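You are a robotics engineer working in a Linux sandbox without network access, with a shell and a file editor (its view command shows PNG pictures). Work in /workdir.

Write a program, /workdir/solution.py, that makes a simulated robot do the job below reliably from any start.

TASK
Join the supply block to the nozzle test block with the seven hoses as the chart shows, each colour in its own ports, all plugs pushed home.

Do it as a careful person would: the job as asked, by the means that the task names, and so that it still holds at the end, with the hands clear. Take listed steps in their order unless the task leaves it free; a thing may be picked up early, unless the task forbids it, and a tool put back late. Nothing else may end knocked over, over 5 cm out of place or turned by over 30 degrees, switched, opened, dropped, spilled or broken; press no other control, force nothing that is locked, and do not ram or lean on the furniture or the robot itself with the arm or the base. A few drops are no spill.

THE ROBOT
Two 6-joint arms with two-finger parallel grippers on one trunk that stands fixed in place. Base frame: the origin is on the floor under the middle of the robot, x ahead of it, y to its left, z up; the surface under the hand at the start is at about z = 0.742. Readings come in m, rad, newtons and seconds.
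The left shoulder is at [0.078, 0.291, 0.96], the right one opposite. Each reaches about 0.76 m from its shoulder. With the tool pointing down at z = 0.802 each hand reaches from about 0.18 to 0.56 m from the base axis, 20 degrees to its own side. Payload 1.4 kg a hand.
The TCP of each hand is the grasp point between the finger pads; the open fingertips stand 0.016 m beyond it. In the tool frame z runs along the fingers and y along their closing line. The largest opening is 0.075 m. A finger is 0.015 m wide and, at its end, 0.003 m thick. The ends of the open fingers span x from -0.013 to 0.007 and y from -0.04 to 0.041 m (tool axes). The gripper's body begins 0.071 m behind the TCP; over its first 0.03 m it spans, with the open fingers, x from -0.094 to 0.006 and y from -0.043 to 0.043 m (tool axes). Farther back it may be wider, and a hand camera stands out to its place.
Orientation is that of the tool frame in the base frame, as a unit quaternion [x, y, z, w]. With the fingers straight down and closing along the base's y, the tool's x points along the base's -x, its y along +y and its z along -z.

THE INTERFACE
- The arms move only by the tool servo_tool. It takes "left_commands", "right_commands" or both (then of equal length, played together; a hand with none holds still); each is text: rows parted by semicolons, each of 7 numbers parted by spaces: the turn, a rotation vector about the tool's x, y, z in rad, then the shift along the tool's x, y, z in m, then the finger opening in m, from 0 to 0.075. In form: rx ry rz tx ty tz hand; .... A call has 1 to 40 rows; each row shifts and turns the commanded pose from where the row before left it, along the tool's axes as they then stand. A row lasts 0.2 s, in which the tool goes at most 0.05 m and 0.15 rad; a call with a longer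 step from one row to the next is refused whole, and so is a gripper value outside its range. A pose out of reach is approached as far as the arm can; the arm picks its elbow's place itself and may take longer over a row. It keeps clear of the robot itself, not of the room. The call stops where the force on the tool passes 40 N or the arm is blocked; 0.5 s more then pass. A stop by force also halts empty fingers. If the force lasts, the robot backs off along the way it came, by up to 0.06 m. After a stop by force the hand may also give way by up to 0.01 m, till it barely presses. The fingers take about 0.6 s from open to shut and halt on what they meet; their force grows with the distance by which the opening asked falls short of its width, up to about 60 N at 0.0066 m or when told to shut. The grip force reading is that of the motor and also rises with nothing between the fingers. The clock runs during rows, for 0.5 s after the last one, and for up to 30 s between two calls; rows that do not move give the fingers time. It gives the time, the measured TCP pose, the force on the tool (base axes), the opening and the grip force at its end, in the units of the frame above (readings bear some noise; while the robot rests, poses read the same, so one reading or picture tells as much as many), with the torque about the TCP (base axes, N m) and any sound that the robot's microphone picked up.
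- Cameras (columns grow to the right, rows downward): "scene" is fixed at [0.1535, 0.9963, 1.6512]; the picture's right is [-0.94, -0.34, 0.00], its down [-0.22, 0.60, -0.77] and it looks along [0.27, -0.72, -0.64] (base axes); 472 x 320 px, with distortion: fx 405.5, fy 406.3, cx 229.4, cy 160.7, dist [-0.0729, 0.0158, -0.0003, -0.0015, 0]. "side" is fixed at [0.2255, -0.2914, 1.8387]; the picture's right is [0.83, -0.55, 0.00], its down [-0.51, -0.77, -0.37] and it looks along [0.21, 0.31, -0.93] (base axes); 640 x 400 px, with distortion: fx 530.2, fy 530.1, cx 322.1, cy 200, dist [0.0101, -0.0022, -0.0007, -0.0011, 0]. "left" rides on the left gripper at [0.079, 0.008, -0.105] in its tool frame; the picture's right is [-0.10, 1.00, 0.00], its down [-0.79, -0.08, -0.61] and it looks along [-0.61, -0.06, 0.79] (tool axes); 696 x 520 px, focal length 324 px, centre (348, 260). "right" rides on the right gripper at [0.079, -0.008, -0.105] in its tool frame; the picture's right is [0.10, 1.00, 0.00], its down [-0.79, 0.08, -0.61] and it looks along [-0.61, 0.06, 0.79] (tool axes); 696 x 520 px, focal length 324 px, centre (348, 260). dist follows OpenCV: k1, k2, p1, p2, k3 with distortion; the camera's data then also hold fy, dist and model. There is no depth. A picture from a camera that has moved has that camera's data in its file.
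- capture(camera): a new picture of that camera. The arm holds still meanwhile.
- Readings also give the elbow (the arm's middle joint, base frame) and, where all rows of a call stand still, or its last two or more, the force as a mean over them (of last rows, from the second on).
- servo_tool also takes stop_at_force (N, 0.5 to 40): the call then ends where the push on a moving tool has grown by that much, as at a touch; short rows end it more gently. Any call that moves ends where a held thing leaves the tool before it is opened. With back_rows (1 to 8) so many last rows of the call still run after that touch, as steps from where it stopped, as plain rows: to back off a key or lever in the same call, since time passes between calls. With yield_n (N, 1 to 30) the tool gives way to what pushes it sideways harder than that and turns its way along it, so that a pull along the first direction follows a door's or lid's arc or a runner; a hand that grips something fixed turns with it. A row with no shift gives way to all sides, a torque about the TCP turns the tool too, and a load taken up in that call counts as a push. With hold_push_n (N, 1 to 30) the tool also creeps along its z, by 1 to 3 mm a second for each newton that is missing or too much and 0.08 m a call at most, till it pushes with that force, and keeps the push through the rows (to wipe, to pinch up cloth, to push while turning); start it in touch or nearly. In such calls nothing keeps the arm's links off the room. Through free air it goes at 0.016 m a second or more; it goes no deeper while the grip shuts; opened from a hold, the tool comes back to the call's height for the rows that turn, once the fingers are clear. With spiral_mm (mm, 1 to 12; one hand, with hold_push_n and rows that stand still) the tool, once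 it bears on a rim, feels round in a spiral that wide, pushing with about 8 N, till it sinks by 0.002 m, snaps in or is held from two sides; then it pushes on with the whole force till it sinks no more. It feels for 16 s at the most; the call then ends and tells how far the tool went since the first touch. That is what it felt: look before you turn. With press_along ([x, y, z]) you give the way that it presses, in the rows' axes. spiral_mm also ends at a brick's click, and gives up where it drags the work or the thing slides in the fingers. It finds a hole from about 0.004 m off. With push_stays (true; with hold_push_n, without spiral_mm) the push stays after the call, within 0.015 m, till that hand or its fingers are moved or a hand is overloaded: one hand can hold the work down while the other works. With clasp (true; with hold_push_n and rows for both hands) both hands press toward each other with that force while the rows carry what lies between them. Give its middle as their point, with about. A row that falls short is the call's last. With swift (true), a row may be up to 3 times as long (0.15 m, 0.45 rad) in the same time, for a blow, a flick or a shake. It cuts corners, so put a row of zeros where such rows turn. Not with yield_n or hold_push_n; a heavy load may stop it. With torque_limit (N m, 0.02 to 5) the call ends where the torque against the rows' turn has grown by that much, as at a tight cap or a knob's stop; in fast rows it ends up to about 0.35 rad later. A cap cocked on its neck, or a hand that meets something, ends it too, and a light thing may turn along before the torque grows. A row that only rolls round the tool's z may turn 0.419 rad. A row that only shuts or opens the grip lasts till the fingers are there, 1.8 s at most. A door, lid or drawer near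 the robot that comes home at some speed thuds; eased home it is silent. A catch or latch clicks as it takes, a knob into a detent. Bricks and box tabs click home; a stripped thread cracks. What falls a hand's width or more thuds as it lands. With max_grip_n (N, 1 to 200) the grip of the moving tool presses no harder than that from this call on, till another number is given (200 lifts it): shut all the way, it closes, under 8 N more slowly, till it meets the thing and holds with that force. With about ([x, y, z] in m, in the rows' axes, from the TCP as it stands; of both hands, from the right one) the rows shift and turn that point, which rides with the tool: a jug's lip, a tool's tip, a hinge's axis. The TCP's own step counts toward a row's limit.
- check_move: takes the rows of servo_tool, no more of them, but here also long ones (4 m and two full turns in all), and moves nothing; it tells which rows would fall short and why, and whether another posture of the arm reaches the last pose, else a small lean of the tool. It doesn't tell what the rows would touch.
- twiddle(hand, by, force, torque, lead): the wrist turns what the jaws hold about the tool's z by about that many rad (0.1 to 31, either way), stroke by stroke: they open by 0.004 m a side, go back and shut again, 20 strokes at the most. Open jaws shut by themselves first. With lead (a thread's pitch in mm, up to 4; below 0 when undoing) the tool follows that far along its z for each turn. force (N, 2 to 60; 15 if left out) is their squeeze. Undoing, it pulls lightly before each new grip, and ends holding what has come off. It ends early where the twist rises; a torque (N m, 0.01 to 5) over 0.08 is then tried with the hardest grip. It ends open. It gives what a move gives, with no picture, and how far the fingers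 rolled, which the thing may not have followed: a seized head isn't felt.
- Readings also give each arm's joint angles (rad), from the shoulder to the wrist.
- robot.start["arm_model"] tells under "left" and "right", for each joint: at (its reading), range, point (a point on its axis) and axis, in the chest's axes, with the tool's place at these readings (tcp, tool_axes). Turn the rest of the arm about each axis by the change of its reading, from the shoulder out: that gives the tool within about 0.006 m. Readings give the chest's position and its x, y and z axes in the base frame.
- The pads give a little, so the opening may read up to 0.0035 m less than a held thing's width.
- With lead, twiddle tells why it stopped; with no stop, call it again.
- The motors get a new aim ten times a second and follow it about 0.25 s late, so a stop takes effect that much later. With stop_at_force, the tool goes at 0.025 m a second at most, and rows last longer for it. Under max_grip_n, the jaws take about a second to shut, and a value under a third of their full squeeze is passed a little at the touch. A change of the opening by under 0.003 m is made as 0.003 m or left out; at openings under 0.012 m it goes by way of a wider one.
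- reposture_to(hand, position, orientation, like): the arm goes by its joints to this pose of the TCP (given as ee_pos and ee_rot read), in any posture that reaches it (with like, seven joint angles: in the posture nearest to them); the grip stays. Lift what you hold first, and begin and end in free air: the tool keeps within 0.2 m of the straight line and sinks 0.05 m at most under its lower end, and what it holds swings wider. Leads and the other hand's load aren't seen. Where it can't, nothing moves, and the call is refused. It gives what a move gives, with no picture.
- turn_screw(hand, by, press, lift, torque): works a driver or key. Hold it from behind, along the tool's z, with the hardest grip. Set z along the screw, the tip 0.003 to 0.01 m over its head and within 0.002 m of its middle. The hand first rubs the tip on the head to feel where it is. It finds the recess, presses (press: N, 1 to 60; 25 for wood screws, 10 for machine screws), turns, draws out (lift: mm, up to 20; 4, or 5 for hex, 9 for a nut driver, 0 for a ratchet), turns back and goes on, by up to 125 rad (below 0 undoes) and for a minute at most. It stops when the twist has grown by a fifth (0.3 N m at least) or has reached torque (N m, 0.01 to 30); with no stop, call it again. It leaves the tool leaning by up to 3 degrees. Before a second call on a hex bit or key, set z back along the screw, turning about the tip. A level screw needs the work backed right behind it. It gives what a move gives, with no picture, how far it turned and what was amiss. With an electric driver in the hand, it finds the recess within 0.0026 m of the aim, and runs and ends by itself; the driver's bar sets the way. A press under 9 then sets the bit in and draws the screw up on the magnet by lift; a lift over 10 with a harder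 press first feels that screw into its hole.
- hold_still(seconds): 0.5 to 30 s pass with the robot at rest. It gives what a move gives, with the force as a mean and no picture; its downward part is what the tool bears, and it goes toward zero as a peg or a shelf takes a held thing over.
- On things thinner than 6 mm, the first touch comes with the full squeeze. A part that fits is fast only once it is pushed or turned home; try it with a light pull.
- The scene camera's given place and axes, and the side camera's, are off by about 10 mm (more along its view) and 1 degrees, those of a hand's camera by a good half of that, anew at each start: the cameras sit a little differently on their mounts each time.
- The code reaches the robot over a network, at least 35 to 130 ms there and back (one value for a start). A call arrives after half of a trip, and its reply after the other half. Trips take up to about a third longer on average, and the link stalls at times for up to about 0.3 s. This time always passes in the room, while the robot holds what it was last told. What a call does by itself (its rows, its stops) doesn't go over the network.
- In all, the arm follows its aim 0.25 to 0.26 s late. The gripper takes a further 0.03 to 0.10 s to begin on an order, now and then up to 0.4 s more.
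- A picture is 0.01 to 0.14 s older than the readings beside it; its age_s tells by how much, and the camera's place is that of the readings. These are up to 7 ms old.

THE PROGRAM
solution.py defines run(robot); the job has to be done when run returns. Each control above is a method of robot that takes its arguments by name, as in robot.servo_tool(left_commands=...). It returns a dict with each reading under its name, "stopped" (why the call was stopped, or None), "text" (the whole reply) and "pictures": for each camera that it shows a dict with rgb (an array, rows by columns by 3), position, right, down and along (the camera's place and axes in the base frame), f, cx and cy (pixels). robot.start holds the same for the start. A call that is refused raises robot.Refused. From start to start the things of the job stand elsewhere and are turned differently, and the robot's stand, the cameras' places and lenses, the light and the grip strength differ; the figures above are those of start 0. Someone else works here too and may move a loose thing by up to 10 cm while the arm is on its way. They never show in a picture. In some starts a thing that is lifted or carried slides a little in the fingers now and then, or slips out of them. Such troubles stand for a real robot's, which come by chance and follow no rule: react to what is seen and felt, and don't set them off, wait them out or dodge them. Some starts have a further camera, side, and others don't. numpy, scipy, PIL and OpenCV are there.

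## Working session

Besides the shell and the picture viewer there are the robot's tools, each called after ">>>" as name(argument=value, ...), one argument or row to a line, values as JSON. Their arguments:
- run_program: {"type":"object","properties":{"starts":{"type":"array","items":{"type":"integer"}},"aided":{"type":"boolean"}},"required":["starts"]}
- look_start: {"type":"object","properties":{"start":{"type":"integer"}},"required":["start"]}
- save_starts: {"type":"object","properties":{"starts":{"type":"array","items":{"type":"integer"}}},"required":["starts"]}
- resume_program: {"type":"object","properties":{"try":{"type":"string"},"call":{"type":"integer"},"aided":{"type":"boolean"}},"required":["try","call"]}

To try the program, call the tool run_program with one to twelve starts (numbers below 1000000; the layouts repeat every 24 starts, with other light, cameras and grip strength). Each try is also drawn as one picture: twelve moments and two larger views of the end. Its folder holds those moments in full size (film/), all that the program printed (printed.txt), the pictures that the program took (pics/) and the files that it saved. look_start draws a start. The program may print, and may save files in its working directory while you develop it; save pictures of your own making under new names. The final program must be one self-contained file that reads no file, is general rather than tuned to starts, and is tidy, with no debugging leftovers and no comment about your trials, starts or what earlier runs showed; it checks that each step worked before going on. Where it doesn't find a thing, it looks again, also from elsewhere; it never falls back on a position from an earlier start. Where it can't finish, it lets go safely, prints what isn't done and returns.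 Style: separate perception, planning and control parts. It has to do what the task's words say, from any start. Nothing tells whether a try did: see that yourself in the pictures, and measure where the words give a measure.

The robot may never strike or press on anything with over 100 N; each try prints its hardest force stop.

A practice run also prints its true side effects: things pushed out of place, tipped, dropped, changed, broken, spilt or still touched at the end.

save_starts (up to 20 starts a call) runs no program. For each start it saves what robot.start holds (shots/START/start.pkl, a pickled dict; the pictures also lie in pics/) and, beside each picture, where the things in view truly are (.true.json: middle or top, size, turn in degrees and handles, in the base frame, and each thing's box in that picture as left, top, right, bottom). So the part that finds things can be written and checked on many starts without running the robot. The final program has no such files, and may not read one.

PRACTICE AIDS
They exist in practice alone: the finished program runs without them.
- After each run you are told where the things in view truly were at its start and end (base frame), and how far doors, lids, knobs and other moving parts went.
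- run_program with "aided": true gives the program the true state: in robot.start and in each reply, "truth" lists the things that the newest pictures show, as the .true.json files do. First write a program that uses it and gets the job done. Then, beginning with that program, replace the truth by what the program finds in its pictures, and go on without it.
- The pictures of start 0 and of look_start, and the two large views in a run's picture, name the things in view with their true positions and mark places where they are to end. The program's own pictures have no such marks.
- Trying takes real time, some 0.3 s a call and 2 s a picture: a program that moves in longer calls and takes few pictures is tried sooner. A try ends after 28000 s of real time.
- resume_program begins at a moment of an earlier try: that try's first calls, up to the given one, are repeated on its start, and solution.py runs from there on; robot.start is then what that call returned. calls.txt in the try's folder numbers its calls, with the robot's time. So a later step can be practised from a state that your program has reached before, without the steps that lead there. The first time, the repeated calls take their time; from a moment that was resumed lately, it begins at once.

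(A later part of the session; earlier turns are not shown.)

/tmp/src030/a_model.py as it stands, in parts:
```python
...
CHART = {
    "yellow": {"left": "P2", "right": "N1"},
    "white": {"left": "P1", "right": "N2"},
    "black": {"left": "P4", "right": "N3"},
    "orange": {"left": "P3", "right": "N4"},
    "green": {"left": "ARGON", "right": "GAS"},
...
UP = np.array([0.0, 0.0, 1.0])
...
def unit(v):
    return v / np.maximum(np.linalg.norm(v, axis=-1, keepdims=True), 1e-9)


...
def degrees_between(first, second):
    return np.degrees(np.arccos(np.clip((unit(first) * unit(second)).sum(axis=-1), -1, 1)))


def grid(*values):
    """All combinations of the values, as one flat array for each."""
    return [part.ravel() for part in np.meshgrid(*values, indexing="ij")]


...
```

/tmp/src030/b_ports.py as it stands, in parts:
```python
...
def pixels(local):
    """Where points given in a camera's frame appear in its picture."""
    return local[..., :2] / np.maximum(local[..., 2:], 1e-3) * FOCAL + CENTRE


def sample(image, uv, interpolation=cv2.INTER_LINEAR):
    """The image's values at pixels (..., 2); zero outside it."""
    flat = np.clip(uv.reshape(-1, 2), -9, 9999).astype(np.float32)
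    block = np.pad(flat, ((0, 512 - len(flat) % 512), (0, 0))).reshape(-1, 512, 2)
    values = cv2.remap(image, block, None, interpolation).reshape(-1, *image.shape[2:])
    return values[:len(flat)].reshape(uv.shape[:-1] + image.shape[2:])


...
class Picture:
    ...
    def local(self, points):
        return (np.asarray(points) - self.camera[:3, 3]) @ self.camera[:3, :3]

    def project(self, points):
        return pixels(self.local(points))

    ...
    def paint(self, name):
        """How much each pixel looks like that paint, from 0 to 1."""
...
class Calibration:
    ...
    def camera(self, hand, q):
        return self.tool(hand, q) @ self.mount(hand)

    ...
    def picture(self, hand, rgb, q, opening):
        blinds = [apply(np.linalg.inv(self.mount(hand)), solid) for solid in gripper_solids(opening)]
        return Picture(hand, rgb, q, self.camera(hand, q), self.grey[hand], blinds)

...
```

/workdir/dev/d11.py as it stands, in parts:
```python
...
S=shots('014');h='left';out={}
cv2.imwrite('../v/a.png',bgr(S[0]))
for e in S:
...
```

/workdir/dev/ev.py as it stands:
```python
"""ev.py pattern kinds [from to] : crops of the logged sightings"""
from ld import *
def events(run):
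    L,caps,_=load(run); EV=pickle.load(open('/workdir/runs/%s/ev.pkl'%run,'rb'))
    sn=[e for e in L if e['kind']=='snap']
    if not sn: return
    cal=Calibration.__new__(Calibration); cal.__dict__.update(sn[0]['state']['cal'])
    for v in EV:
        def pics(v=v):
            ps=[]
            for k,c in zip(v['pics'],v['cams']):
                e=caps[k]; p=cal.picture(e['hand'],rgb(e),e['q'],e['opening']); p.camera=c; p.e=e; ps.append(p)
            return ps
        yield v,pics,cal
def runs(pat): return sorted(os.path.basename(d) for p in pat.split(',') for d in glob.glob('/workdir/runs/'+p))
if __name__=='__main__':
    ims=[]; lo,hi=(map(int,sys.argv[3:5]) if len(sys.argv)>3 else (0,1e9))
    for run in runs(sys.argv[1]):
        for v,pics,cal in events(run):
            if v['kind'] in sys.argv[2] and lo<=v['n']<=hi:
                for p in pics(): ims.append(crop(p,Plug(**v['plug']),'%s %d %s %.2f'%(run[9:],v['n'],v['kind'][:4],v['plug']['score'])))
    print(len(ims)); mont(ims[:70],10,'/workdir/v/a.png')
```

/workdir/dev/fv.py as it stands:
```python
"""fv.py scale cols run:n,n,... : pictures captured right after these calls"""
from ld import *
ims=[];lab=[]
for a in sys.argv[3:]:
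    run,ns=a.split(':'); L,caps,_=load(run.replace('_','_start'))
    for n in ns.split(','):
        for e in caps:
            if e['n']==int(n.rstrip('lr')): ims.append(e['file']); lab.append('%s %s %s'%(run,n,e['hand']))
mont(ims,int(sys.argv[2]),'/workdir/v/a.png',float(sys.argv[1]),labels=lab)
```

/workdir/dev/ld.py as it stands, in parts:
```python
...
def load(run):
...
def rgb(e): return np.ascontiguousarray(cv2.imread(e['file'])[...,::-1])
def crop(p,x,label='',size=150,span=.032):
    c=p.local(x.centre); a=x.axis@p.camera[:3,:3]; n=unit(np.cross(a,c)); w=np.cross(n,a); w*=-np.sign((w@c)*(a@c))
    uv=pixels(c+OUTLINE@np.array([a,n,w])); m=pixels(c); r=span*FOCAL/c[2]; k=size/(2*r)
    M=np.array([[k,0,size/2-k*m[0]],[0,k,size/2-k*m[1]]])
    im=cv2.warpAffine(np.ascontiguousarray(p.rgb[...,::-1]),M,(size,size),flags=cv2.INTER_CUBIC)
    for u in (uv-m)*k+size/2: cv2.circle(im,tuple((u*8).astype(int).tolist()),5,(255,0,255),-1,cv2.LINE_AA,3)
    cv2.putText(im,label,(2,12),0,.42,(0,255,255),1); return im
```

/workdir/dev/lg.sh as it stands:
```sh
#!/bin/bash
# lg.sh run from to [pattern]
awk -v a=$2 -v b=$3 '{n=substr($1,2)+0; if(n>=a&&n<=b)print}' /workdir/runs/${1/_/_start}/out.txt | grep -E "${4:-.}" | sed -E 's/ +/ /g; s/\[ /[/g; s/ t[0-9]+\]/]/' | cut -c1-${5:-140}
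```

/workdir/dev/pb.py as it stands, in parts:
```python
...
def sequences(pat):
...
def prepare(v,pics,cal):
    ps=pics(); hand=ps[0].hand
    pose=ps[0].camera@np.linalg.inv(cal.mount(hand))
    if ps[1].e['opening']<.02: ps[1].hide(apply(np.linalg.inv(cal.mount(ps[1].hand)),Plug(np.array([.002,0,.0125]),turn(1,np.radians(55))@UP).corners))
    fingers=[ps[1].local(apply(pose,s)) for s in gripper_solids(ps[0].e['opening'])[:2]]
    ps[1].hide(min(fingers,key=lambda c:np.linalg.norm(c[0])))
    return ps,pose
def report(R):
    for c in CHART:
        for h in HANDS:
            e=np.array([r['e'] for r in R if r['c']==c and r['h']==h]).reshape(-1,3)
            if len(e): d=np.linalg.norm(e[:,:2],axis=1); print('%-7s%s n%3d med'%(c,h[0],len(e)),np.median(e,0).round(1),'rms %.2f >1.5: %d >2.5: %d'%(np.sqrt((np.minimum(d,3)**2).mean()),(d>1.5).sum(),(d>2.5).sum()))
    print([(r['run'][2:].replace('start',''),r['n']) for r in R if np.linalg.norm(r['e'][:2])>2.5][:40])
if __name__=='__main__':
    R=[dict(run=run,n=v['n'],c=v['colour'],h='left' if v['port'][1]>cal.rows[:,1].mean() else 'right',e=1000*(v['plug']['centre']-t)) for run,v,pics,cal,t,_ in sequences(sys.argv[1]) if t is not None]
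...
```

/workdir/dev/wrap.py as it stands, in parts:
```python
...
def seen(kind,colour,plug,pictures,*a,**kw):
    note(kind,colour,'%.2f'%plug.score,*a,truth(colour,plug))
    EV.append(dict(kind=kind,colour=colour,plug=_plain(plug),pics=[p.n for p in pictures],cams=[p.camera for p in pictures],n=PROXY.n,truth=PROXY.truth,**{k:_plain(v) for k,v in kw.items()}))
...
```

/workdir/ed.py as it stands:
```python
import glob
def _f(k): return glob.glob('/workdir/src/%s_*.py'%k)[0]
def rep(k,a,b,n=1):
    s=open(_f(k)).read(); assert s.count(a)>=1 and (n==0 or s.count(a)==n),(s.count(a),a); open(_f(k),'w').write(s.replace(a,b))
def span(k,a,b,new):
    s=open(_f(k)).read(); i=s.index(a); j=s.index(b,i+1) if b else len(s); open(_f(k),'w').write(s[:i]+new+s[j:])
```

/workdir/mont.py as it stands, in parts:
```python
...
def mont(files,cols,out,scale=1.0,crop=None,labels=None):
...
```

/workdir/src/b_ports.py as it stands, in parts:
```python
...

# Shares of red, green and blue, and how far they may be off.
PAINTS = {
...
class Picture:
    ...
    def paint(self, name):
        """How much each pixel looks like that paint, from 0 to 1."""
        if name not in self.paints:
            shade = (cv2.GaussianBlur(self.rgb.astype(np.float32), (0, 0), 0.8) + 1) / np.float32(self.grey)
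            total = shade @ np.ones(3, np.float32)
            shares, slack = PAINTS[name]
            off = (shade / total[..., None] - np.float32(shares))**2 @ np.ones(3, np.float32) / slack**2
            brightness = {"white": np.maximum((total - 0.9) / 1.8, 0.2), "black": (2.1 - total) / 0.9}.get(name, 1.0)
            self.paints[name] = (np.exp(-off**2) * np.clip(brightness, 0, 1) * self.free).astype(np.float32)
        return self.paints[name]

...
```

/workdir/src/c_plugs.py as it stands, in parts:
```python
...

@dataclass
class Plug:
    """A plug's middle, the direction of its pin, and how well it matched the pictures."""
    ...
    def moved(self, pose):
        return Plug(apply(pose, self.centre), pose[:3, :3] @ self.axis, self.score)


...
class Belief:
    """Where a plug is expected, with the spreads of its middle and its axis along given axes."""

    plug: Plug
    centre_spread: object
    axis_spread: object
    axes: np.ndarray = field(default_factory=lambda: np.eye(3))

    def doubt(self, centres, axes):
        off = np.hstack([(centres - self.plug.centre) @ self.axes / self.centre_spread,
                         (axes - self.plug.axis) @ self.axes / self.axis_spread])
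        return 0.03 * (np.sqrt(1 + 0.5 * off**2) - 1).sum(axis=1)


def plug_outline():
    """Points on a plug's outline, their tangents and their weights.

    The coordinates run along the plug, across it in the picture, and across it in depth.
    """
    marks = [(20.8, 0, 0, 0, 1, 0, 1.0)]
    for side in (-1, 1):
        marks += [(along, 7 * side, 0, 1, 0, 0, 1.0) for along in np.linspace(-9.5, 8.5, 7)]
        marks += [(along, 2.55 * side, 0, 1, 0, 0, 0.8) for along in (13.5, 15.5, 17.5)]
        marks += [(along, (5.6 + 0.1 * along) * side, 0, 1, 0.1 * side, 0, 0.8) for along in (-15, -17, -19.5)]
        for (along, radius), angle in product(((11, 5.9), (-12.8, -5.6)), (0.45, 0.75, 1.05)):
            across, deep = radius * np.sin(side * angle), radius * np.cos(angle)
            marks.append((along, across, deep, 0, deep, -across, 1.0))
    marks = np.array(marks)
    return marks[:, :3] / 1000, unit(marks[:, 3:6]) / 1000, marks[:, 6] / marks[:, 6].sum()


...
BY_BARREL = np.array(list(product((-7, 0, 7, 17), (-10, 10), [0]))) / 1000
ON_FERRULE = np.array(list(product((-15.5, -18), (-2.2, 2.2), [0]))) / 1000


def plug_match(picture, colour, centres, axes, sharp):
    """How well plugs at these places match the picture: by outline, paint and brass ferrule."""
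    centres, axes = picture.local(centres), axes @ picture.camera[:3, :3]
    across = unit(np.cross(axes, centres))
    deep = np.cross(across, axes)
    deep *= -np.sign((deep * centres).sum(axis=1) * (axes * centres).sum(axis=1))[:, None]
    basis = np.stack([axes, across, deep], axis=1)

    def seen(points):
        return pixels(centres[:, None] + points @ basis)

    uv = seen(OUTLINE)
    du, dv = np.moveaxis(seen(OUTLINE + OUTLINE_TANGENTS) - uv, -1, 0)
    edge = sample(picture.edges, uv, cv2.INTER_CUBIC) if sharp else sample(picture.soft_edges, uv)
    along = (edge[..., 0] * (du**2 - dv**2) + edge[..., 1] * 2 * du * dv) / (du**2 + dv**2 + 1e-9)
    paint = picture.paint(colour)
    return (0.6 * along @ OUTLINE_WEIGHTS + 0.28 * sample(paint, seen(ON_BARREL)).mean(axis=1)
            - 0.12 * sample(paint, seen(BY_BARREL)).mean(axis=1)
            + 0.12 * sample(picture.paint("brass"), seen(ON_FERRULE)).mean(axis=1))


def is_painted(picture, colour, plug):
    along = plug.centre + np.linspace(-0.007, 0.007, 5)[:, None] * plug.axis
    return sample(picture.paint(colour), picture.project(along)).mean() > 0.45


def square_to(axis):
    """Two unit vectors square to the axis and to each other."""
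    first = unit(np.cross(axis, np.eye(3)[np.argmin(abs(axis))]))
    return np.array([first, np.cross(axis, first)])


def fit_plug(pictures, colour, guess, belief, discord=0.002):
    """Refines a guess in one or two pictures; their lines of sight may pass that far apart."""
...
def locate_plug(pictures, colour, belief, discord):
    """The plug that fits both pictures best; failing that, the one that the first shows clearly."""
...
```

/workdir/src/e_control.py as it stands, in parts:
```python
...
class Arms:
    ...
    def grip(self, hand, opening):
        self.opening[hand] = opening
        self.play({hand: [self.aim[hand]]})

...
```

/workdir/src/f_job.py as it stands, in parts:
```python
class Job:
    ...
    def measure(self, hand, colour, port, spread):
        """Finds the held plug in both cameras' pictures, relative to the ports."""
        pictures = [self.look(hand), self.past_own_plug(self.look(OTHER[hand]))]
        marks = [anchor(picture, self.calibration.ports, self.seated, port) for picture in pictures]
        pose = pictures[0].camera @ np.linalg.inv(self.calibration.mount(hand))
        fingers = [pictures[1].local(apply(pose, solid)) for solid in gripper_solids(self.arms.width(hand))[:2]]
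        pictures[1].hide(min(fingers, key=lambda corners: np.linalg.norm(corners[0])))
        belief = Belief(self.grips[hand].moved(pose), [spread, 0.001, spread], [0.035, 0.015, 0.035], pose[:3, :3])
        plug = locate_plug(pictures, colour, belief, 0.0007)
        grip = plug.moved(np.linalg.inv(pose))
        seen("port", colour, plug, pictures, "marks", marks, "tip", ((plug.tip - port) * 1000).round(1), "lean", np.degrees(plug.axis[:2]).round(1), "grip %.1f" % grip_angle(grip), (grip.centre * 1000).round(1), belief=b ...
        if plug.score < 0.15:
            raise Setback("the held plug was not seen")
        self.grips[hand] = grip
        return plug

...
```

```bash
cd /workdir/dev && export OMP_NUM_THREADS=1 && cat > pm.py <<'E'
from pb import *
A={}
al,ac=np.meshgrid(np.arange(26,-28.01,-.2),np.arange(-13,13.01,.2),indexing='ij')
for run,v,pics,cal,t,_ in sequences('031*,030*'):
    x=Plug(**v['plug'])
    if v['colour'] not in('black','white','blue','yellow') or t is None or np.linalg.norm((x.centre-t)[:2])>.0015: continue
    ps=pics()
    for k,p in enumerate(ps):
        c=p.local(x.centre); a=x.axis@p.camera[:3,:3]; n=unit(np.cross(a,c))
        if k and n@(p.local(ps[0].camera[:3,3])-c)<0: n=-n
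        uv=pixels(c+al[...,None]*a/1000+ac[...,None]*n/1000)
        A.setdefault((k,v['colour'],ps[0].hand),[]).append(np.dstack([sample(p.rgb.astype(np.float32),uv,cv2.INTER_CUBIC),255*sample(p.paint('brass'),uv)]))
top=[];bot=[]
for key in sorted(A):
    if key[2]=='left' and key[1]!='white' or key[2]=='right' and key[1]=='white': continue
    m=np.mean(A[key],0); ims=[(255*(m[...,2::-1].clip(0,255)/255)**.6).astype(np.uint8).copy(),np.repeat(m[...,3:],3,2).astype(np.uint8).copy()]
    for im in ims:
        for o in OUTLINE*1000: cv2.circle(im,(int((o[1]+13)*5),int((26-o[0])*5)),1,(255,0,255),-1)
        for o in ON_FERRULE*1000: cv2.circle(im,(int((o[1]+13)*5),int((26-o[0])*5)),1,(0,255,0),-1)
    cv2.putText(ims[0],'%d %s %d'%(key[0],key[1],len(A[key])),(2,12),0,.45,(0,255,255)); top.append(ims[0]); bot.append(ims[1])
cv2.imwrite('../v/a.png',np.vstack([np.hstack(top),np.hstack(bot)]))
E
python3 pm.py
```

```text
(no output)
```

View /workdir/v/a.png

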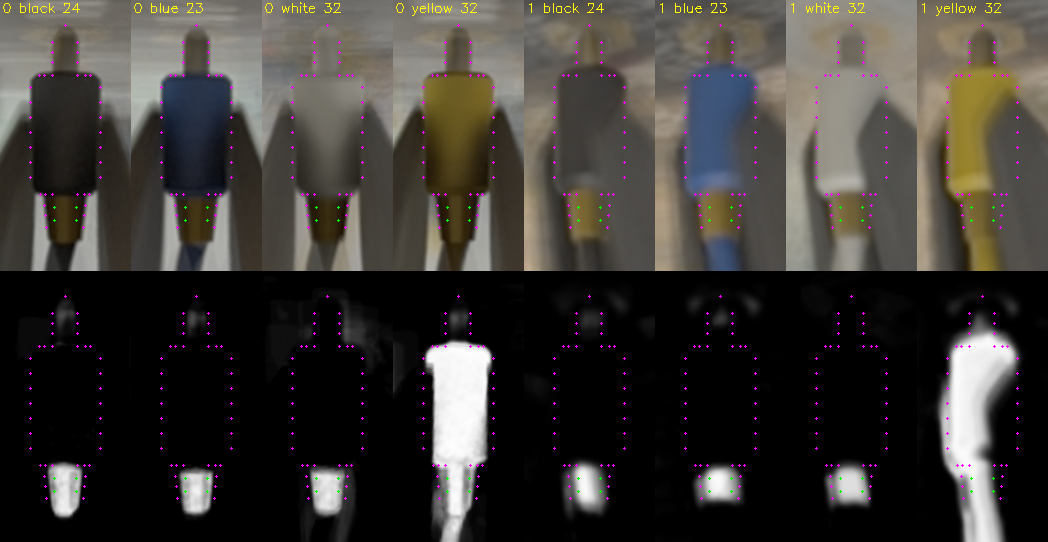

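```bash
cd /workdir && python3 - <<'E'
from ed import *
rep('c','''    marks = [(20.8, 0, 0, 0, 1, 0, 1.0)]
    for side in (-1, 1):
''','''    marks = [(20.8, 0, 0, 0, 1, 0, 1.0)]
    for side in (-1, 1):
        marks.append((-22.2, 1.3 * side, -2.7, 0, 1, 0.5 * side, 0.8))
''')
rep('c','((11, 5.9), (-12.8, -5.6))','((11.4, 5.9), (-12.8, -5.6))')
rep('c','''ON_FERRULE = np.array(list(product((-15.5, -18), (-2.2, 2.2), [0]))) / 1000
''','''ON_FERRULE = np.array(list(product((-15, -19), (-2.6, 0, 2.6), [0]))) / 1000
BY_FERRULE = np.array(list(product((-17, -20), (-5.5, 5.5), [0]))) / 1000
''')
span('c','''    uv = seen(OUTLINE)
''','def is_painted','''    def share(paint, points):
        uv = seen(points)
        return sample(picture.paint(paint), uv).mean(axis=1) / np.maximum(sample(picture.free, uv).mean(axis=1), 0.6)

    uv = seen(OUTLINE)
    du, dv = np.moveaxis(seen(OUTLINE + OUTLINE_TANGENTS) - uv, -1, 0)
    edge = sample(picture.edges, uv, cv2.INTER_CUBIC) if sharp else sample(picture.soft_edges, uv)
    along = (edge[..., 0] * (du**2 - dv**2) + edge[..., 1] * 2 * du * dv) / (du**2 + dv**2 + 1e-9)
    outline = along @ OUTLINE_WEIGHTS / np.maximum(sample(picture.free, uv) @ OUTLINE_WEIGHTS, 0.7)
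    return (0.6 * outline + 0.25 * share(colour, ON_BARREL) - 0.11 * share(colour, BY_BARREL)
            + 0.16 * share("brass", ON_FERRULE) - 0.08 * share("brass", BY_FERRULE))


''')
E
cd dev; export OMP_NUM_THREADS=1; cat > pr.py <<'E'
"""pr.py pattern 'code' : sequential replay"""
from pb import *
from multiprocessing import Pool
def fit(ps,colour,grip,pose,first):
    s=.003 if first else .0015
    return locate_plug(ps,colour,Belief(grip.moved(pose),[s,.001,s],[.035,.015,.035],pose[:3,:3]),.0007)
exec(sys.argv[2] if len(sys.argv)>2 else '')
def one(run):
    R=[]; k=0
    for run,v,pics,cal,t,tilt in sequences(run):
        first=v['belief']['centre_spread'][0]>.002; k=0 if first else k+1
        if k>2 or t is None: continue
        ps,pose=prepare(v,pics,cal)
        if first: grip=Plug(**v['belief']['plug']).moved(np.linalg.inv(pose))
        p=fit(ps,v['colour'],grip,pose,first); grip=p.moved(np.linalg.inv(pose))
        R.append(dict(run=run,n=v['n'],c=v['colour'],h=ps[0].hand,e=1000*(p.centre-t),dt=degrees_between(p.axis,-UP)-tilt,s=p.score,k=k,tz=t[2],depth=1000*(.774-p.tip[2])))
    return R
if __name__=='__main__':
    R=sum(Pool(2).map(one,runs(sys.argv[1]),1),[]); report(R); pickle.dump(R,open('/tmp/R.pkl','wb'))
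    dt=np.array([r['dt'] for r in R]); print('tilt err',np.percentile(abs(dt),[50,80,90,95,99]).round(1),[(r['run'][2:].replace('start',''),r['n'],round(r['dt'])) for r in R if abs(r['dt'])>4][:14])
E
time python3 pr.py '031*' | cut -c1-500
```

```text
yellow l n 29 med [-0.  -0.2 -1.7] rms 0.72 >1.5: 1 >2.5: 0
yellow r n 25 med [-0.2  0.7 -1.5] rms 0.88 >1.5: 2 >2.5: 0
white  l n 28 med [ 0.  -0.  -1.7] rms 0.62 >1.5: 0 >2.5: 0
white  r n 26 med [-0.2  0.7 -1.3] rms 0.90 >1.5: 0 >2.5: 0
black  l n 42 med [-0.1  0.3 -1.5] rms 0.66 >1.5: 1 >2.5: 0
black  r n 47 med [-0.1  1.1 -1.2] rms 1.33 >1.5: 13 >2.5: 1
orange l n 27 med [-0.2  0.  -1.4] rms 0.71 >1.5: 0 >2.5: 0
orange r n 28 med [-0.   0.9 -1.3] rms 1.29 >1.5: 6 >2.5: 2
blue   l n 18 med [-0.1 -0.2 -1.4] rms 0.48 >1.5: 0 >2.5: 0
blue   r n 19 med [-0.1  1.  -1.1] rms 1.19 >1.5: 4 >2.5: 0
[('1_55', 174), ('1_55', 289), ('1_55', 295)]
tilt err [ 0.6  1.1  1.6  2.1 10.9] [('1_52', 79, -7), ('1_55', 285, -41), ('1_55', 289, -39), ('1_55', 295, -40)]
real	1m6.502s
user	2m1.222s
sys	0m4.385s
```

```bash
cd /workdir/dev; export OMP_NUM_THREADS=1; cat > pq.py <<'E'
"""in-hole events: image offsets between fitted tip and port, per view"""
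from pb import *
A={};S={}
al,ac=np.meshgrid(np.arange(12,-42.01,-.2),np.arange(-13,13.01,.2),indexing='ij')
for run,v,pics,cal,t,tilt in sequences('031*'):
    if t is None or not .792<t[2]<.7945 or tilt>2: continue
    ps,pose=prepare(v,pics,cal); hand=ps[0].hand; port=v['port']
    x=fit_plug(ps,v['colour'],Plug(port+.019*UP,-UP),Belief(Plug(port+.019*UP,-UP),.003,.05),.0007)
    o=list((x.tip-port)*1000)+list((t-port)*1000)
    for k,p in enumerate(ps):
        c=p.local(port); a=-UP@p.camera[:3,:3]; n=unit(np.cross(a,c))
        if k and n@(p.local(ps[0].camera[:3,3])-c)<0: n=-n
        uv=pixels(c+al[...,None]*a/1000+ac[...,None]*n/1000)
        A.setdefault((k,hand,v['colour']=='black'),[]).append(sample(p.rgb.astype(np.float32),uv,cv2.INTER_CUBIC))
    S.setdefault((hand,v['colour']),[]).append(o)
for k in sorted(S): print(k,len(S[k]),np.mean(S[k],0).round(2),np.std(S[k],0)[:3].round(2))
top=[]
for key in sorted(A):
    im=(255*(np.mean(A[key],0)[...,::-1].clip(0,255)/255)**.6).astype(np.uint8).copy()
    for o in OUTLINE*1000: cv2.circle(im,(int((o[1]+13)*5),int((12+19-o[0])*5)),1,(255,0,255),-1)
    cv2.circle(im,(65,60),1,(0,255,0),-1); cv2.putText(im,'%d %s %d'%(key[0],key[1],len(A[key])),(2,12),0,.45,(0,255,255)); top.append(im)
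cv2.imwrite('../v/a.png',np.hstack(top))
E
python3 pq.py
```

```text
('left', 'black') 9 [-0.34 -0.17 -1.81 -0.   -0.4  20.  ] [0.41 0.68 1.11]
('left', 'blue') 8 [-0.02  0.35 -2.36 -0.   -0.27 20.  ] [0.11 0.5  0.39]
('left', 'orange') 12 [-0.11  0.43 -2.15  0.   -0.32 20.  ] [0.17 0.58 0.59]
('left', 'white') 11 [-0.08 -0.07 -2.57 -0.   -0.13 20.  ] [0.38 0.55 0.36]
('left', 'yellow') 6 [-0.08  0.2  -2.65 -0.    0.27 20.  ] [0.11 0.27 0.3 ]
('right', 'black') 8 [ 0.18  1.4  -2.16  0.   -0.4  20.  ] [0.36 1.56 0.32]
('right', 'blue') 7 [ 0.04  0.47 -1.86  0.   -0.26 19.86] [0.2  0.27 0.48]
('right', 'orange') 10 [ 0.05  0.41 -2.12 -0.   -0.3  20.  ] [0.12 0.58 0.26]
('right', 'white') 12 [-0.09  0.35 -2.26 -0.   -0.15 20.  ] [0.09 0.34 0.27]
('right', 'yellow') 10 [-0.13  0.19 -2.45 -0.   -0.4  19.9 ] [0.27 0.31 0.38]
```

View /workdir/v/a.png

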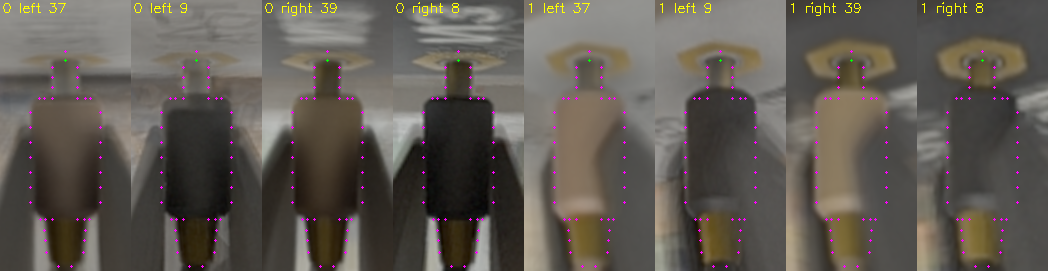

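```bash
cd /workdir/dev; export OMP_NUM_THREADS=1; ./lg.sh 031_55 266 286 'held|near|port|hanging' 170; ./lg.sh 031_53 100 120 'close|pick|held|port' 170;  ./lg.sh 031_52 58 92 'close|pick|held|port|stroke' 170; python3 pr.py '031*' '
def fit(ps,colour,grip,pose,first):
    s=.003 if first else .0015
    a=locate_plug(ps,colour,Belief(grip.moved(pose),[s,.001,s],[.05,.015,.05],pose[:3,:3]),.0007)
    b=locate_plug(ps,colour,Belief(grip.moved(pose),[.004,.001,.004],[.3,.015,.3],pose[:3,:3]),.0007)
    if b.score>a.score+.025: print(colour,"%.2f %.2f"%(a.score,b.score),degrees_between(a.axis,b.axis).round(),((a.centre-b.centre)*1000).round(1))
    return b if b.score>a.score+.04 else a
' | cut -c1-300
```

```text
[266] hanging orange 0.64 off [-0.2 9.5 -42.4] [-0.02 0.14 -0.99] [1, 1] T[368 23 923] tilt 8 d[1.8 6.5 -2.4]
[268] near orange 0.80 angle 54 short -1.0 [0.5 0.8 -0.8] [-0.02 0.13 -0.99] T[368 23 923] tilt 8 d[-0.2 6.6 -0.9]
[271] held orange 0.56 w 0.0130 angle 54 [2.5 -1.7 12.3] T[367 24 923] tilt 9 d[0.2 6.3 -1.9]
[271] ===== held orange
[274] port orange 0.42 marks [9, 6] tip [2.6 4. 14.1] lean [-0.4 2.5] grip 55.6 [2.7 -1.6 12. ] T[449 -39 811] tilt 2 d[0.7 5.7 -1.9]
[278] port orange 0.44 marks [7, 6] tip [-0.3 -0.4 -2.2] lean [-0.3 1.2] grip 56.7 [2.9 -1.3 11.8] T[446 -43 794] tilt 1 d[0.7 5.9 -1.2]
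[285] port orange 0.23 marks [8, 6] tip [0.7 -0.7 13.7] lean [0.2 -0.4] grip 55.1 [-3.2 1.2 19.5] T[411 -170 810] tilt 41 d[2.3 8.5 -1.3]
[101] close white 0.70 T[417 164 748] tilt 87 d[-1.5 0.4 -2.8]
[103] pick left angle 58 open 0.028 cost 0.22 [-1.2 2.5 15.1] roll -0.14
[105] held white 0.52 w 0.0131 angle 58 [0.5 -0.5 17.3] T[416 165 747] tilt 88 d[-2.7 -2.6 -3.6]
[116] held white 0.34 w 0.0126 angle 53 [1.3 0.2 12.5] T[370 -18 957] tilt 9 d[-2.8 -1.7 -2.1]
[116] ===== held white
[119] port white 0.29 marks [9, 6] tip [-1.5 1.2 14.1] lean [0.4 -0.4] grip 56.9 [0.7 -0.1 16.9] T[566 12 812] tilt 9 d[-2.6 -3.4 -2.9]
[59] close yellow 0.66 T[528 271 752] tilt 95 d[-5.9 3.8 -1.4]
[61] pick left angle 57 open 0.028 cost 0.38 [0.5 -0.7 14.3] roll 0.00
[63] held yellow 0.55 w 0.0123 angle 57 [1.8 -0.4 14.5] T[528 272 754] tilt 99 d[-5.2 5.1 -3.3]
[76] held yellow 0.58 w 0.0123 angle 53 [1.4 0.4 12. ] T[367 -14 970] tilt 12 d[-7.1 2.6 -2.1]
[76] ===== held yellow
[79] port yellow 0.42 marks [11, 5] tip [2.2 3.4 15. ] lean [0.1 1.8] grip 58.5 [3.4 -0.2 13.3] T[534 61 813] tilt 10 d[-7.1 2.1 -3. ]
[83] port yellow 0.44 marks [4, 5] tip [0.2 0. -1.1] lean [-0.2 1.1] grip 59.5 [3.2 -0.2 12.2] T[532 58 796] tilt 8 d[-6.9 1.9 -2.1]
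[84] stroke [-3.3 -0.1 0.4] T[530 55 797] tilt 7 d[-4.9 4.9 -3.1]
[89] port yellow 0.46 marks [4, 5] tip [0.5 7.4 -0.8] lean [-1.4 7. ] grip 65.2 [3.3 -0.1 11.4] T[533 63 796] tilt 8 d[-7.2 2.1 -2. ]
yellow 0.49 0.55 6.0 [ 0.1 -1.1 -0.2]
white 0.39 0.43 1.0 [-0.   0.1 -0. ]
orange 0.21 0.40 42.0 [-0.   2.1 -0.3]
yellow l n 29 med [-0.  -0.1 -1.7] rms 0.70 >1.5: 1 >2.5: 0
yellow r n 25 med [-0.1  0.6 -1.5] rms 0.90 >1.5: 3 >2.5: 0
white  l n 28 med [-0.  -0.  -1.7] rms 0.58 >1.5: 0 >2.5: 0
white  r n 26 med [-0.2  0.7 -1.3] rms 0.90 >1.5: 1 >2.5: 0
black  l n 42 med [-0.1  0.3 -1.5] rms 0.64 >1.5: 1 >2.5: 0
black  r n 47 med [-0.1  0.9 -1.3] rms 1.27 >1.5: 11 >2.5: 1
orange l n 27 med [-0.2  0.1 -1.4] rms 0.73 >1.5: 1 >2.5: 0
orange r n 28 med [-0.   0.7 -1.2] rms 0.95 >1.5: 3 >2.5: 0
blue   l n 18 med [-0.1 -0.2 -1.4] rms 0.47 >1.5: 0 >2.5: 0
blue   r n 19 med [-0.1  1.  -1.1] rms 1.19 >1.5: 4 >2.5: 0
[('1_55', 174)]
tilt err [0.7 1.3 1.9 2.5 3.3] [('1_54', 199, 5)]
```

```bash
cd /workdir/dev; export OMP_NUM_THREADS=1; python3 - <<'E'
import pickle,numpy as np
R=pickle.load(open('/tmp/R.pkl','rb'))
print(' '.join('%s/%d:%.1f(%.2f)'%(r['run'][9:],r['n'],r['e'][1]-.3,r['s']) for r in R if r['h']=='right' and abs(r['e'][1]-.3)>1.1))
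for lo,hi in((.79,.7945),(.7945,.7955),(.7955,.799)):
    d=[r['depth'] for r in R if lo<r['tz']<hi]; print(lo,len(d),np.percentile(d,[0,5,25,50,75,95,100]).round(1))
E
./lg.sh 031_48 394 445 '.' 130 | head -20; ./lg.sh 031_53 414 440 '.' 130; ./lg.sh 031_58 320 362 'lying|close|best|pick' 130;
```

```text
48/90:1.2(0.58) 50/92:1.2(0.59) 51/106:1.8(0.53) 51/250:2.0(0.47) 51/254:1.6(0.46) 51/259:1.9(0.49) 51/349:1.3(0.46) 51/504:1.3(0.57) 53/253:1.7(0.46) 54/146:1.2(0.45) 54/189:1.8(0.50) 54/265:1.1(0.52) 54/331:1.3(0.52) 54/387:1.3(0.53) 54/471:1.2(0.58) 55/174:2.4(0.51) 55/247:1.9(0.46) 55/344:1.3(0.56) 55/348:1.6(0.60) 56/176:1.2(0.44) 56/342:1.1(0.41) 56/518:1.2(0.57) 59/183:1.4(0.44) 59/708:1.4(0.53)
0.79 96 [-1.   1.1  2.1  2.2  2.5  2.9  3.3]
0.7945 25 [-0.4  0.6  1.3  1.8  2.   2.3  2.4]
0.7955 38 [-0.4 -0.2 -0.   0.3  0.5  1.1  1.8]
[394] ===== hose red
[397] lying red 0.59 [0.35 -0.14 0.748] 
[397] lying red 0.58 [0.651 -0.14 0.746] 
[397] best cost 2.82 right
[400] lying red 0.57 [0.645 -0.139 0.747] 
[400] best cost 2.82 right
[402] close red 0.61 
[402] SETBACK the plug is no longer where it was seen
[402] ===== setback
[404] gaps [0.0117 0.0089 0.0079 0.0089 0.0079]
[411] lying red 0.58 [0.651 -0.14 0.747] 
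[411] best cost 103.90 right
[414] lying red 0.55 [0.645 -0.139 0.747] 
[414] best cost 103.90 right
[417] lying red 0.63 [0.646 -0.14 0.747] 
[417] best cost 103.90 right
[420] best cost 103.90 right
[423] best cost 103.90 right
[426] lying red 0.55 [0.645 -0.14 0.746] 
[426] best cost 103.90 right
[414] ===== hose red
[417] lying red 0.61 [0.645 -0.242 0.746] 
[417] best cost 103.12 right
[420] lying red 0.56 [0.642 -0.238 0.746] 
[420] best cost 103.10 right
[423] lying red 0.65 [0.645 -0.24 0.746] 
[423] best cost 103.10 right
[426] best cost 103.10 right
[429] best cost 103.10 right
[432] lying red 0.63 [0.346 -0.266 0.747] 
[432] lying red 0.55 [0.642 -0.24 0.747] 
[432] best cost 0.42 right
[434] close red 0.64 
[434] SETBACK the plug is no longer where it was seen
[434] ===== setback
[323] lying red 0.64 [0.559 -0.216 0.747] 
[323] lying red 0.57 [0.262 -0.204 0.745] 
[323] best cost 0.07 right
[325] close red 0.62 
[334] lying red 0.60 [0.56 -0.215 0.747] 
[334] lying red 0.54 [0.262 -0.204 0.746] 
[334] best cost 0.07 right
[336] close red 0.62 
[345] lying red 0.61 [0.56 -0.216 0.746] 
[345] lying red 0.52 [0.262 -0.204 0.746] 
[345] best cost 2.07 right
[347] close red 0.61 
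[356] lying red 0.62 [0.56 -0.215 0.747] 
[356] lying red 0.52 [0.262 -0.204 0.746] 
[356] best cost 3.87 left
[359] lying red 0.55 [0.554 -0.213 0.747] 
[359] best cost 3.75 right
[361] close red 0.66 
```

```bash
cd /workdir/dev; export OMP_NUM_THREADS=1; cat > pt.py <<'E'
from ev import *
D={}; ims=[]
for run in runs('031*,030*'):
    for v,pics,cal in events(run):
        if v['kind'] in('close','near') and v['plug']['score']>.45:
            p=pics()[0]; x=Plug(**v['plug']); n=unit(np.cross(x.axis,x.centre-p.camera[:3,3]))
            a,b=grid(np.linspace(-.007,.007,5),np.linspace(-.0045,.0045,5)); uv=p.project(x.centre+a[:,None]*x.axis+b[:,None]*n)
            val={c:sample(p.paint(c),uv).mean() for c in CHART}; sh=(sample(p.rgb.astype(np.float32),uv)+1)/p.grey
            D.setdefault(v['colour'],[]).append([val[v['colour']],max(w for c,w in val.items() if c!=v['colour']),*np.median(sh/sh.sum(1,keepdims=True),0)])
            if not is_painted(p,v['colour'],x): ims.append(crop(p,x,'%s %d %.2f'%(run[9:],v['n'],val[v['colour']])))
for c,d in D.items(): d=np.array(d); print(c,len(d),np.percentile(d[:,0],[0,5,25,50]).round(2),np.percentile(d[:,1],[50,95,100]).round(2),np.percentile(d[:,2:],[0,50,100],axis=0).T.round(2).tolist())
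mont(ims[:21],7,'../v/a.png')
E
python3 pt.py
```

```text
yellow 42 [0.86 0.91 0.94 0.98] [0.   0.01 0.01] [[0.47, 0.51, 0.53], [0.4, 0.4, 0.41], [0.07, 0.09, 0.14]]
white 43 [0.3  0.31 0.4  0.48] [0.2  0.56 0.6 ] [[0.34, 0.36, 0.37], [0.34, 0.34, 0.35], [0.29, 0.3, 0.33]]
black 69 [0.7  0.8  0.94 0.98] [0.2  0.22 0.23] [[0.32, 0.34, 0.37], [0.33, 0.33, 0.34], [0.29, 0.33, 0.34]]
orange 56 [0.68 0.76 0.88 0.97] [0.04 0.11 0.12] [[0.55, 0.6, 0.63], [0.28, 0.29, 0.3], [0.08, 0.11, 0.16]]
green 47 [0.8  0.82 0.88 0.94] [0. 0. 0.] [[0.25, 0.26, 0.29], [0.45, 0.49, 0.51], [0.23, 0.25, 0.28]]
blue 47 [0.98 0.98 0.99 0.99] [0. 0. 0.] [[0.16, 0.18, 0.2], [0.29, 0.29, 0.3], [0.5, 0.52, 0.55]]
red 60 [0.51 0.52 0.8  0.87] [0.01 0.04 0.05] [[0.58, 0.63, 0.66], [0.18, 0.2, 0.22], [0.15, 0.17, 0.2]]
```

View /workdir/v/a.png

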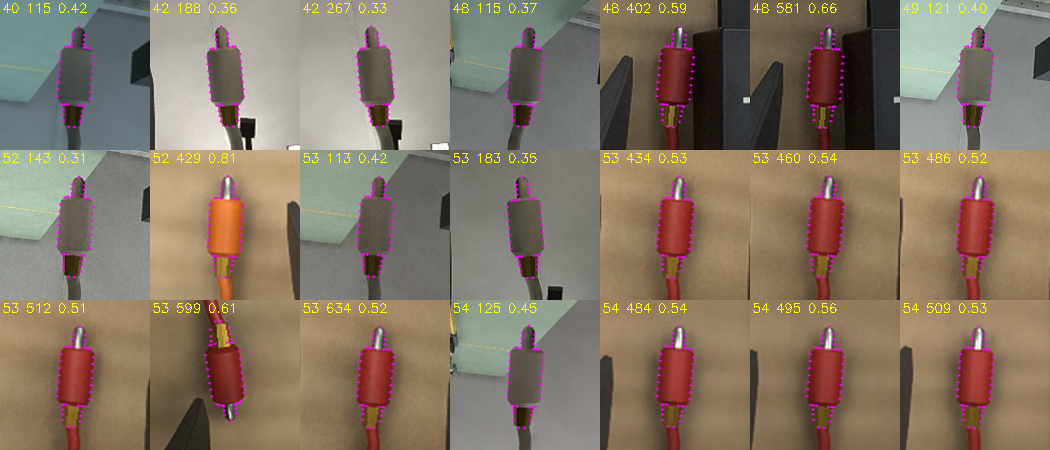

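```bash
cd /workdir && python3 - <<'E'
from ed import *
span('b','# Shares of red, green and blue','@dataclass\nclass Picture','''# Shares of red, green and blue, and how far they may be off, apart from paling in a highlight.
PAINTS = {
    "white": ([0.350, 0.338, 0.312], 0.06),
    "black": ([0.338, 0.333, 0.329], 0.07),
    "yellow": ([0.510, 0.410, 0.080], 0.075),
    "orange": ([0.615, 0.290, 0.095], 0.07),
    "red": ([0.670, 0.172, 0.158], 0.085),
    "green": ([0.235, 0.520, 0.245], 0.11),
    "blue": ([0.160, 0.285, 0.555], 0.12),
    "brass": ([0.520, 0.377, 0.103], 0.085),
}


''')
rep('b','''            off = (shade / total[..., None] - np.float32(shares))**2 @ np.ones(3, np.float32) / slack**2
''','''            tint, hue = shade / total[..., None] - 1 / 3, np.float32(shares) - 1 / 3
            strength = np.clip(tint @ hue / (hue @ hue), 0.8, 1.0)
            off = (tint - strength[..., None] * hue)**2 @ np.ones(3, np.float32) / slack**2
''')
span('c','def is_painted','def square_to','''def is_painted(picture, colour, plug):
    """Whether the plug's barrel shows that colour, and more of it than of any other."""
    across = unit(np.cross(plug.axis, plug.centre - picture.camera[:3, 3]))
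    uv = picture.project(plug.centre + ON_BARREL[:, :2] @ [plug.axis, across])
    shares = {other: sample(picture.paint(other), uv).mean() for other in CHART}
    return shares[colour] >= max(0.3, *shares.values())


''')
rep('f','''        belief = Belief(self.grips[hand].moved(pose), [spread, 0.001, spread], [0.035, 0.015, 0.035], pose[:3, :3])
        plug = locate_plug(pictures, colour, belief, 0.0007)
''','''        held = self.grips[hand].moved(pose)
        belief = Belief(held, [spread, 0.001, spread], [0.05, 0.015, 0.05], pose[:3, :3])
        plug = locate_plug(pictures, colour, belief, 0.0007)
        slid = locate_plug(pictures, colour, Belief(held, [0.004, 0.001, 0.004], [0.3, 0.015, 0.3], pose[:3, :3]), 0.0007)
        if slid.score > plug.score + 0.04:
            plug = slid
''')
E
cd dev;  export OMP_NUM_THREADS=1; python3 pt.py | cut -c1-70; for a in "49 200 460" "50 138 200" "50 635 745" "52 185 412" "52 535 660" "55 394 590"; do set -- $a; echo "-- $1"; ./lg.sh 031_$1 $2 $3 'pick|held [a-z]+ [0-9-]|SETB.*(reach|stop)|tight' 115 | sed 's/ T\[.*//' | head -16; done
```

```text
yellow 42 [0.98 0.99 1.   1.  ] [0. 0. 0.] [[0.47, 0.51, 0.53], [0.4, 
white 43 [0.31 0.33 0.41 0.52] [0.2  0.56 0.6 ] [[0.34, 0.36, 0.37], [
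black 69 [0.7  0.8  0.94 0.98] [0.2  0.22 0.23] [[0.32, 0.34, 0.37], [
orange 56 [0.92 0.97 0.99 1.  ] [0.01 0.04 0.05] [[0.55, 0.6, 0.63], [
green 47 [0.97 0.97 0.99 1.  ] [0. 0. 0.] [[0.25, 0.26, 0.29], [0.45, 
blue 47 [1. 1. 1. 1.] [0. 0. 0.] [[0.16, 0.18, 0.2], [0.29, 0.29, 0.3]
red 60 [0.86 0.89 0.97 0.99] [0.   0.01 0.02] [[0.58, 0.63, 0.66], [0.
-- 49
[213] pick left angle -68 open 0.028 cost 4.29 [1.2 1.9 14.1] roll -0.41
[215] held orange 0.37 w 0.0000 angle -68 [10.9 2.4 21.2]
[235] pick left angle -68 open 0.019 cost 3.44 [6. 1.2 11.4] roll -0.41
[237] held orange 0.55 w 0.0122 angle -68 [8.9 0.1 10.6]
[251] held orange 0.47 w 0.0124 angle 56 [-0.2 0.1 10.1]
[265] held orange 0.62 w 0.0131 angle 53 [1.8 -0.2 11.9]
[294] pick right angle 57 open 0.028 cost 0.07 [2.4 0.5 11. ] roll -0.00
[296] held green 0.51 w 0.0131 angle 57 [3.2 -0. 9.6] 
[307] held green 0.62 w 0.0122 angle 53 [2.5 -0.2 11.2] 
[336] pick right angle 59 open 0.028 cost 0.45 [-2.2 -1.8 17. ] roll 0.28
[338] held blue 0.48 w 0.0120 angle 59 [-1.5 0.6 16.2]
[349] held blue 0.63 w 0.0124 angle 53 [3.9 -0.5 14.5]
[387] pick right angle -68 open 0.028 cost 4.27 [4.9 -3.3 12.8] roll 0.41
[389] held red 0.31 w 0.0000 angle -68 [12.1 -5.6 17.4] 
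[409] pick right angle -67 open 0.019 cost 3.86 [8. -8.3 19.8] roll 0.41
[411] held red 0.24 w 0.0000 angle -67 [8.5 -1.9 20.4] 
-- 50
[148] pick left angle 63 open 0.022 cost 1.92 [-2.5 3.4 17. ] roll -0.41
[150] held black 0.16 w 0.0000 angle 63 [-1. 1.7 18.9]
[184] pick left angle -70 open 0.028 cost 4.11 [3.4 0.6 11.5] roll -0.28
[186] held black 0.50 w 0.0122 angle -70 [5.6 0.2 9.5]
[200] held black 0.56 w 0.0123 angle 56 [0.4 0.2 12.1]
-- 50
[651] pick right angle -74 open 0.028 cost 3.99 [8.9 -10.4 19.8] roll -0.00
[653] held blue 0.27 w 0.0054 angle -74 [11.1 -6.8 23.6]
[673] pick right angle 94 open 0.019 cost 3.81 [17.4 63.2 97.1] roll -0.00
[675] held blue 0.03 w 0.0000 angle 94 [16. 0.5 95.8]
[695] pick right angle 94 open 0.028 cost 4.01 [16.9 77.2 101.7] roll -0.00
[697] held blue 0.00 w 0.0000 angle 94 [18.7 0.4 102.2]
-- 52
[198] pick left angle 56 open 0.022 cost 4.95 [-10.9 13.7 33.9] roll -0.41
[200] held black 0.03 w 0.0046 angle 56 [-10.5 1.7 33.9]
[220] pick left angle 57 open 0.019 cost 3.82 [-17.4 8.8 34.5] roll -0.28
[222] held black 0.02 w 0.0000 angle 57 [-17.2 1. 34.9]
[248] pick left angle 55 open 0.022 cost 5.34 [-14. 15.8 32.5] roll -0.41
[250] held black 0.15 w 0.0088 angle 55 [-15.1 1.1 29.6]
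[280] pick right angle -106 open 0.019 cost 6.36 [-11.4 -4.8 41.7] roll 0.14
[282] held black 0.16 w 0.0000 angle -106 [-7.7 -4.6 47. ]
[312] SETBACK a pose is out of reach
[341] SETBACK a pose is out of reach
[370] SETBACK a pose is out of reach
[407] pick right angle 106 open 0.019 cost 5.90 [11.4 -3.6 41.4] roll -0.00
[409] held black 0.31 w 0.0000 angle 106 [10.7 7.1 43.1]
-- 52
[542] pick right angle 57 open 0.028 cost 0.07 [2.3 -0.6 11.3] roll -0.00
[544] held green 0.52 w 0.0129 angle 57 [2.5 0. 10.3] 
[545] SETBACK the arm was stopped (stopped in row 4 (right hand): the held thing left the tool; the commanded pose 
[559] pick right angle 57 open 0.019 cost 0.07 [2.8 0.7 11. ] roll -0.00
[561] held green 0.50 w 0.0129 angle 57 [2.6 -0. 10.2] 
[572] held green 0.59 w 0.0123 angle 53 [3.6 -0.3 12.7] 
[604] pick right angle 56 open 0.022 cost 4.69 [-13.9 -8.2 33.1] roll 0.28
[606] held blue 0.03 w 0.0010 angle 56 [-11.4 0.2 34.3]
[620] pick right angle 58 open 0.019 cost 3.73 [-13.8 -10.7 32.5] roll 0.28
[622] held blue 0.02 w 0.0010 angle 58 [-14.7 -0.5 32.4]
[641] SETBACK the arm was stopped (stopped in row 4 (right hand): the force on the tool passed its limit at 40 N (t
-- 55
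[401] pick right angle 57 open 0.022 cost 0.82 [-4.5 -3.2 25.5] roll 0.28
[403] held blue 0.21 w 0.0000 angle 57 [-4.1 1. 25. ]
[417] pick right angle 56 open 0.019 cost 3.38 [-13.9 -8.1 37.5] roll 0.28
[419] held blue 0.02 w 0.0000 angle 56 [-10.8 0.9 38.2]
[439] pick right angle 56 open 0.022 cost 4.49 [-13.6 -8.1 37. ] roll 0.28
[441] held blue 0.01 w 0.0000 angle 56 [-12. 0.8 37.6]
[470] pick right angle 56 open 0.019 cost 4.04 [-15. -7.4 37.3] roll 0.28
[472] held blue 0.02 w 0.0000 angle 56 [-14.1 0.7 37.6]
[504] pick right angle 56 open 0.022 cost 4.95 [-13.1 -7.7 38.1] roll 0.28
[506] held blue 0.03 w 0.0000 angle 56 [-10.1 0.4 38.3]
[544] pick right angle 56 open 0.019 cost 3.42 [-13.7 -10. 37.5] roll 0.28
[546] held blue 0.00 w 0.0000 angle 56 [-14.1 0.4 36.3]
[586] tight way left 0.016 0
[588] SETBACK the arm was stopped (stopped in row 4 (left hand): the arm was blocked; the commanded pose is now the
```

```bash
cd /workdir/dev;  export OMP_NUM_THREADS=1; python3 fv.py 0.5 4 031_49:203,211,374,385 031_50:141,146,150,649 031_52:188,196,200,602 031_55:397,399,403,419; ./lg.sh 031_49 200 212 'lying|best' 100;  ./lg.sh 031_49 371 385 'lying|best' 100
```

```text
[203] lying orange 0.64 [0.632 0.203 0.748] T[632 203 747] tilt 90 d[0. -0.5 0.6]
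[203] best cost 3.27 left
[206] lying orange 0.55 [0.629 0.199 0.747] T[632 203 747] tilt 90 d[-3.5 -3.5 0.3]
[206] best cost 3.27 left
[209] lying orange 0.70 [0.633 0.2 0.747] T[632 203 747] tilt 90 d[0.6 -3.3 -0.4]
[209] best cost 3.27 left
[374] lying red 0.61 [0.614 -0.221 0.747] 
[374] best cost 4.23 right
[377] lying red 0.54 [0.613 -0.218 0.746] 
[377] best cost 4.23 right
[380] lying red 0.62 [0.614 -0.22 0.747] 
[380] best cost 4.23 right
[383] best cost 4.23 right
```

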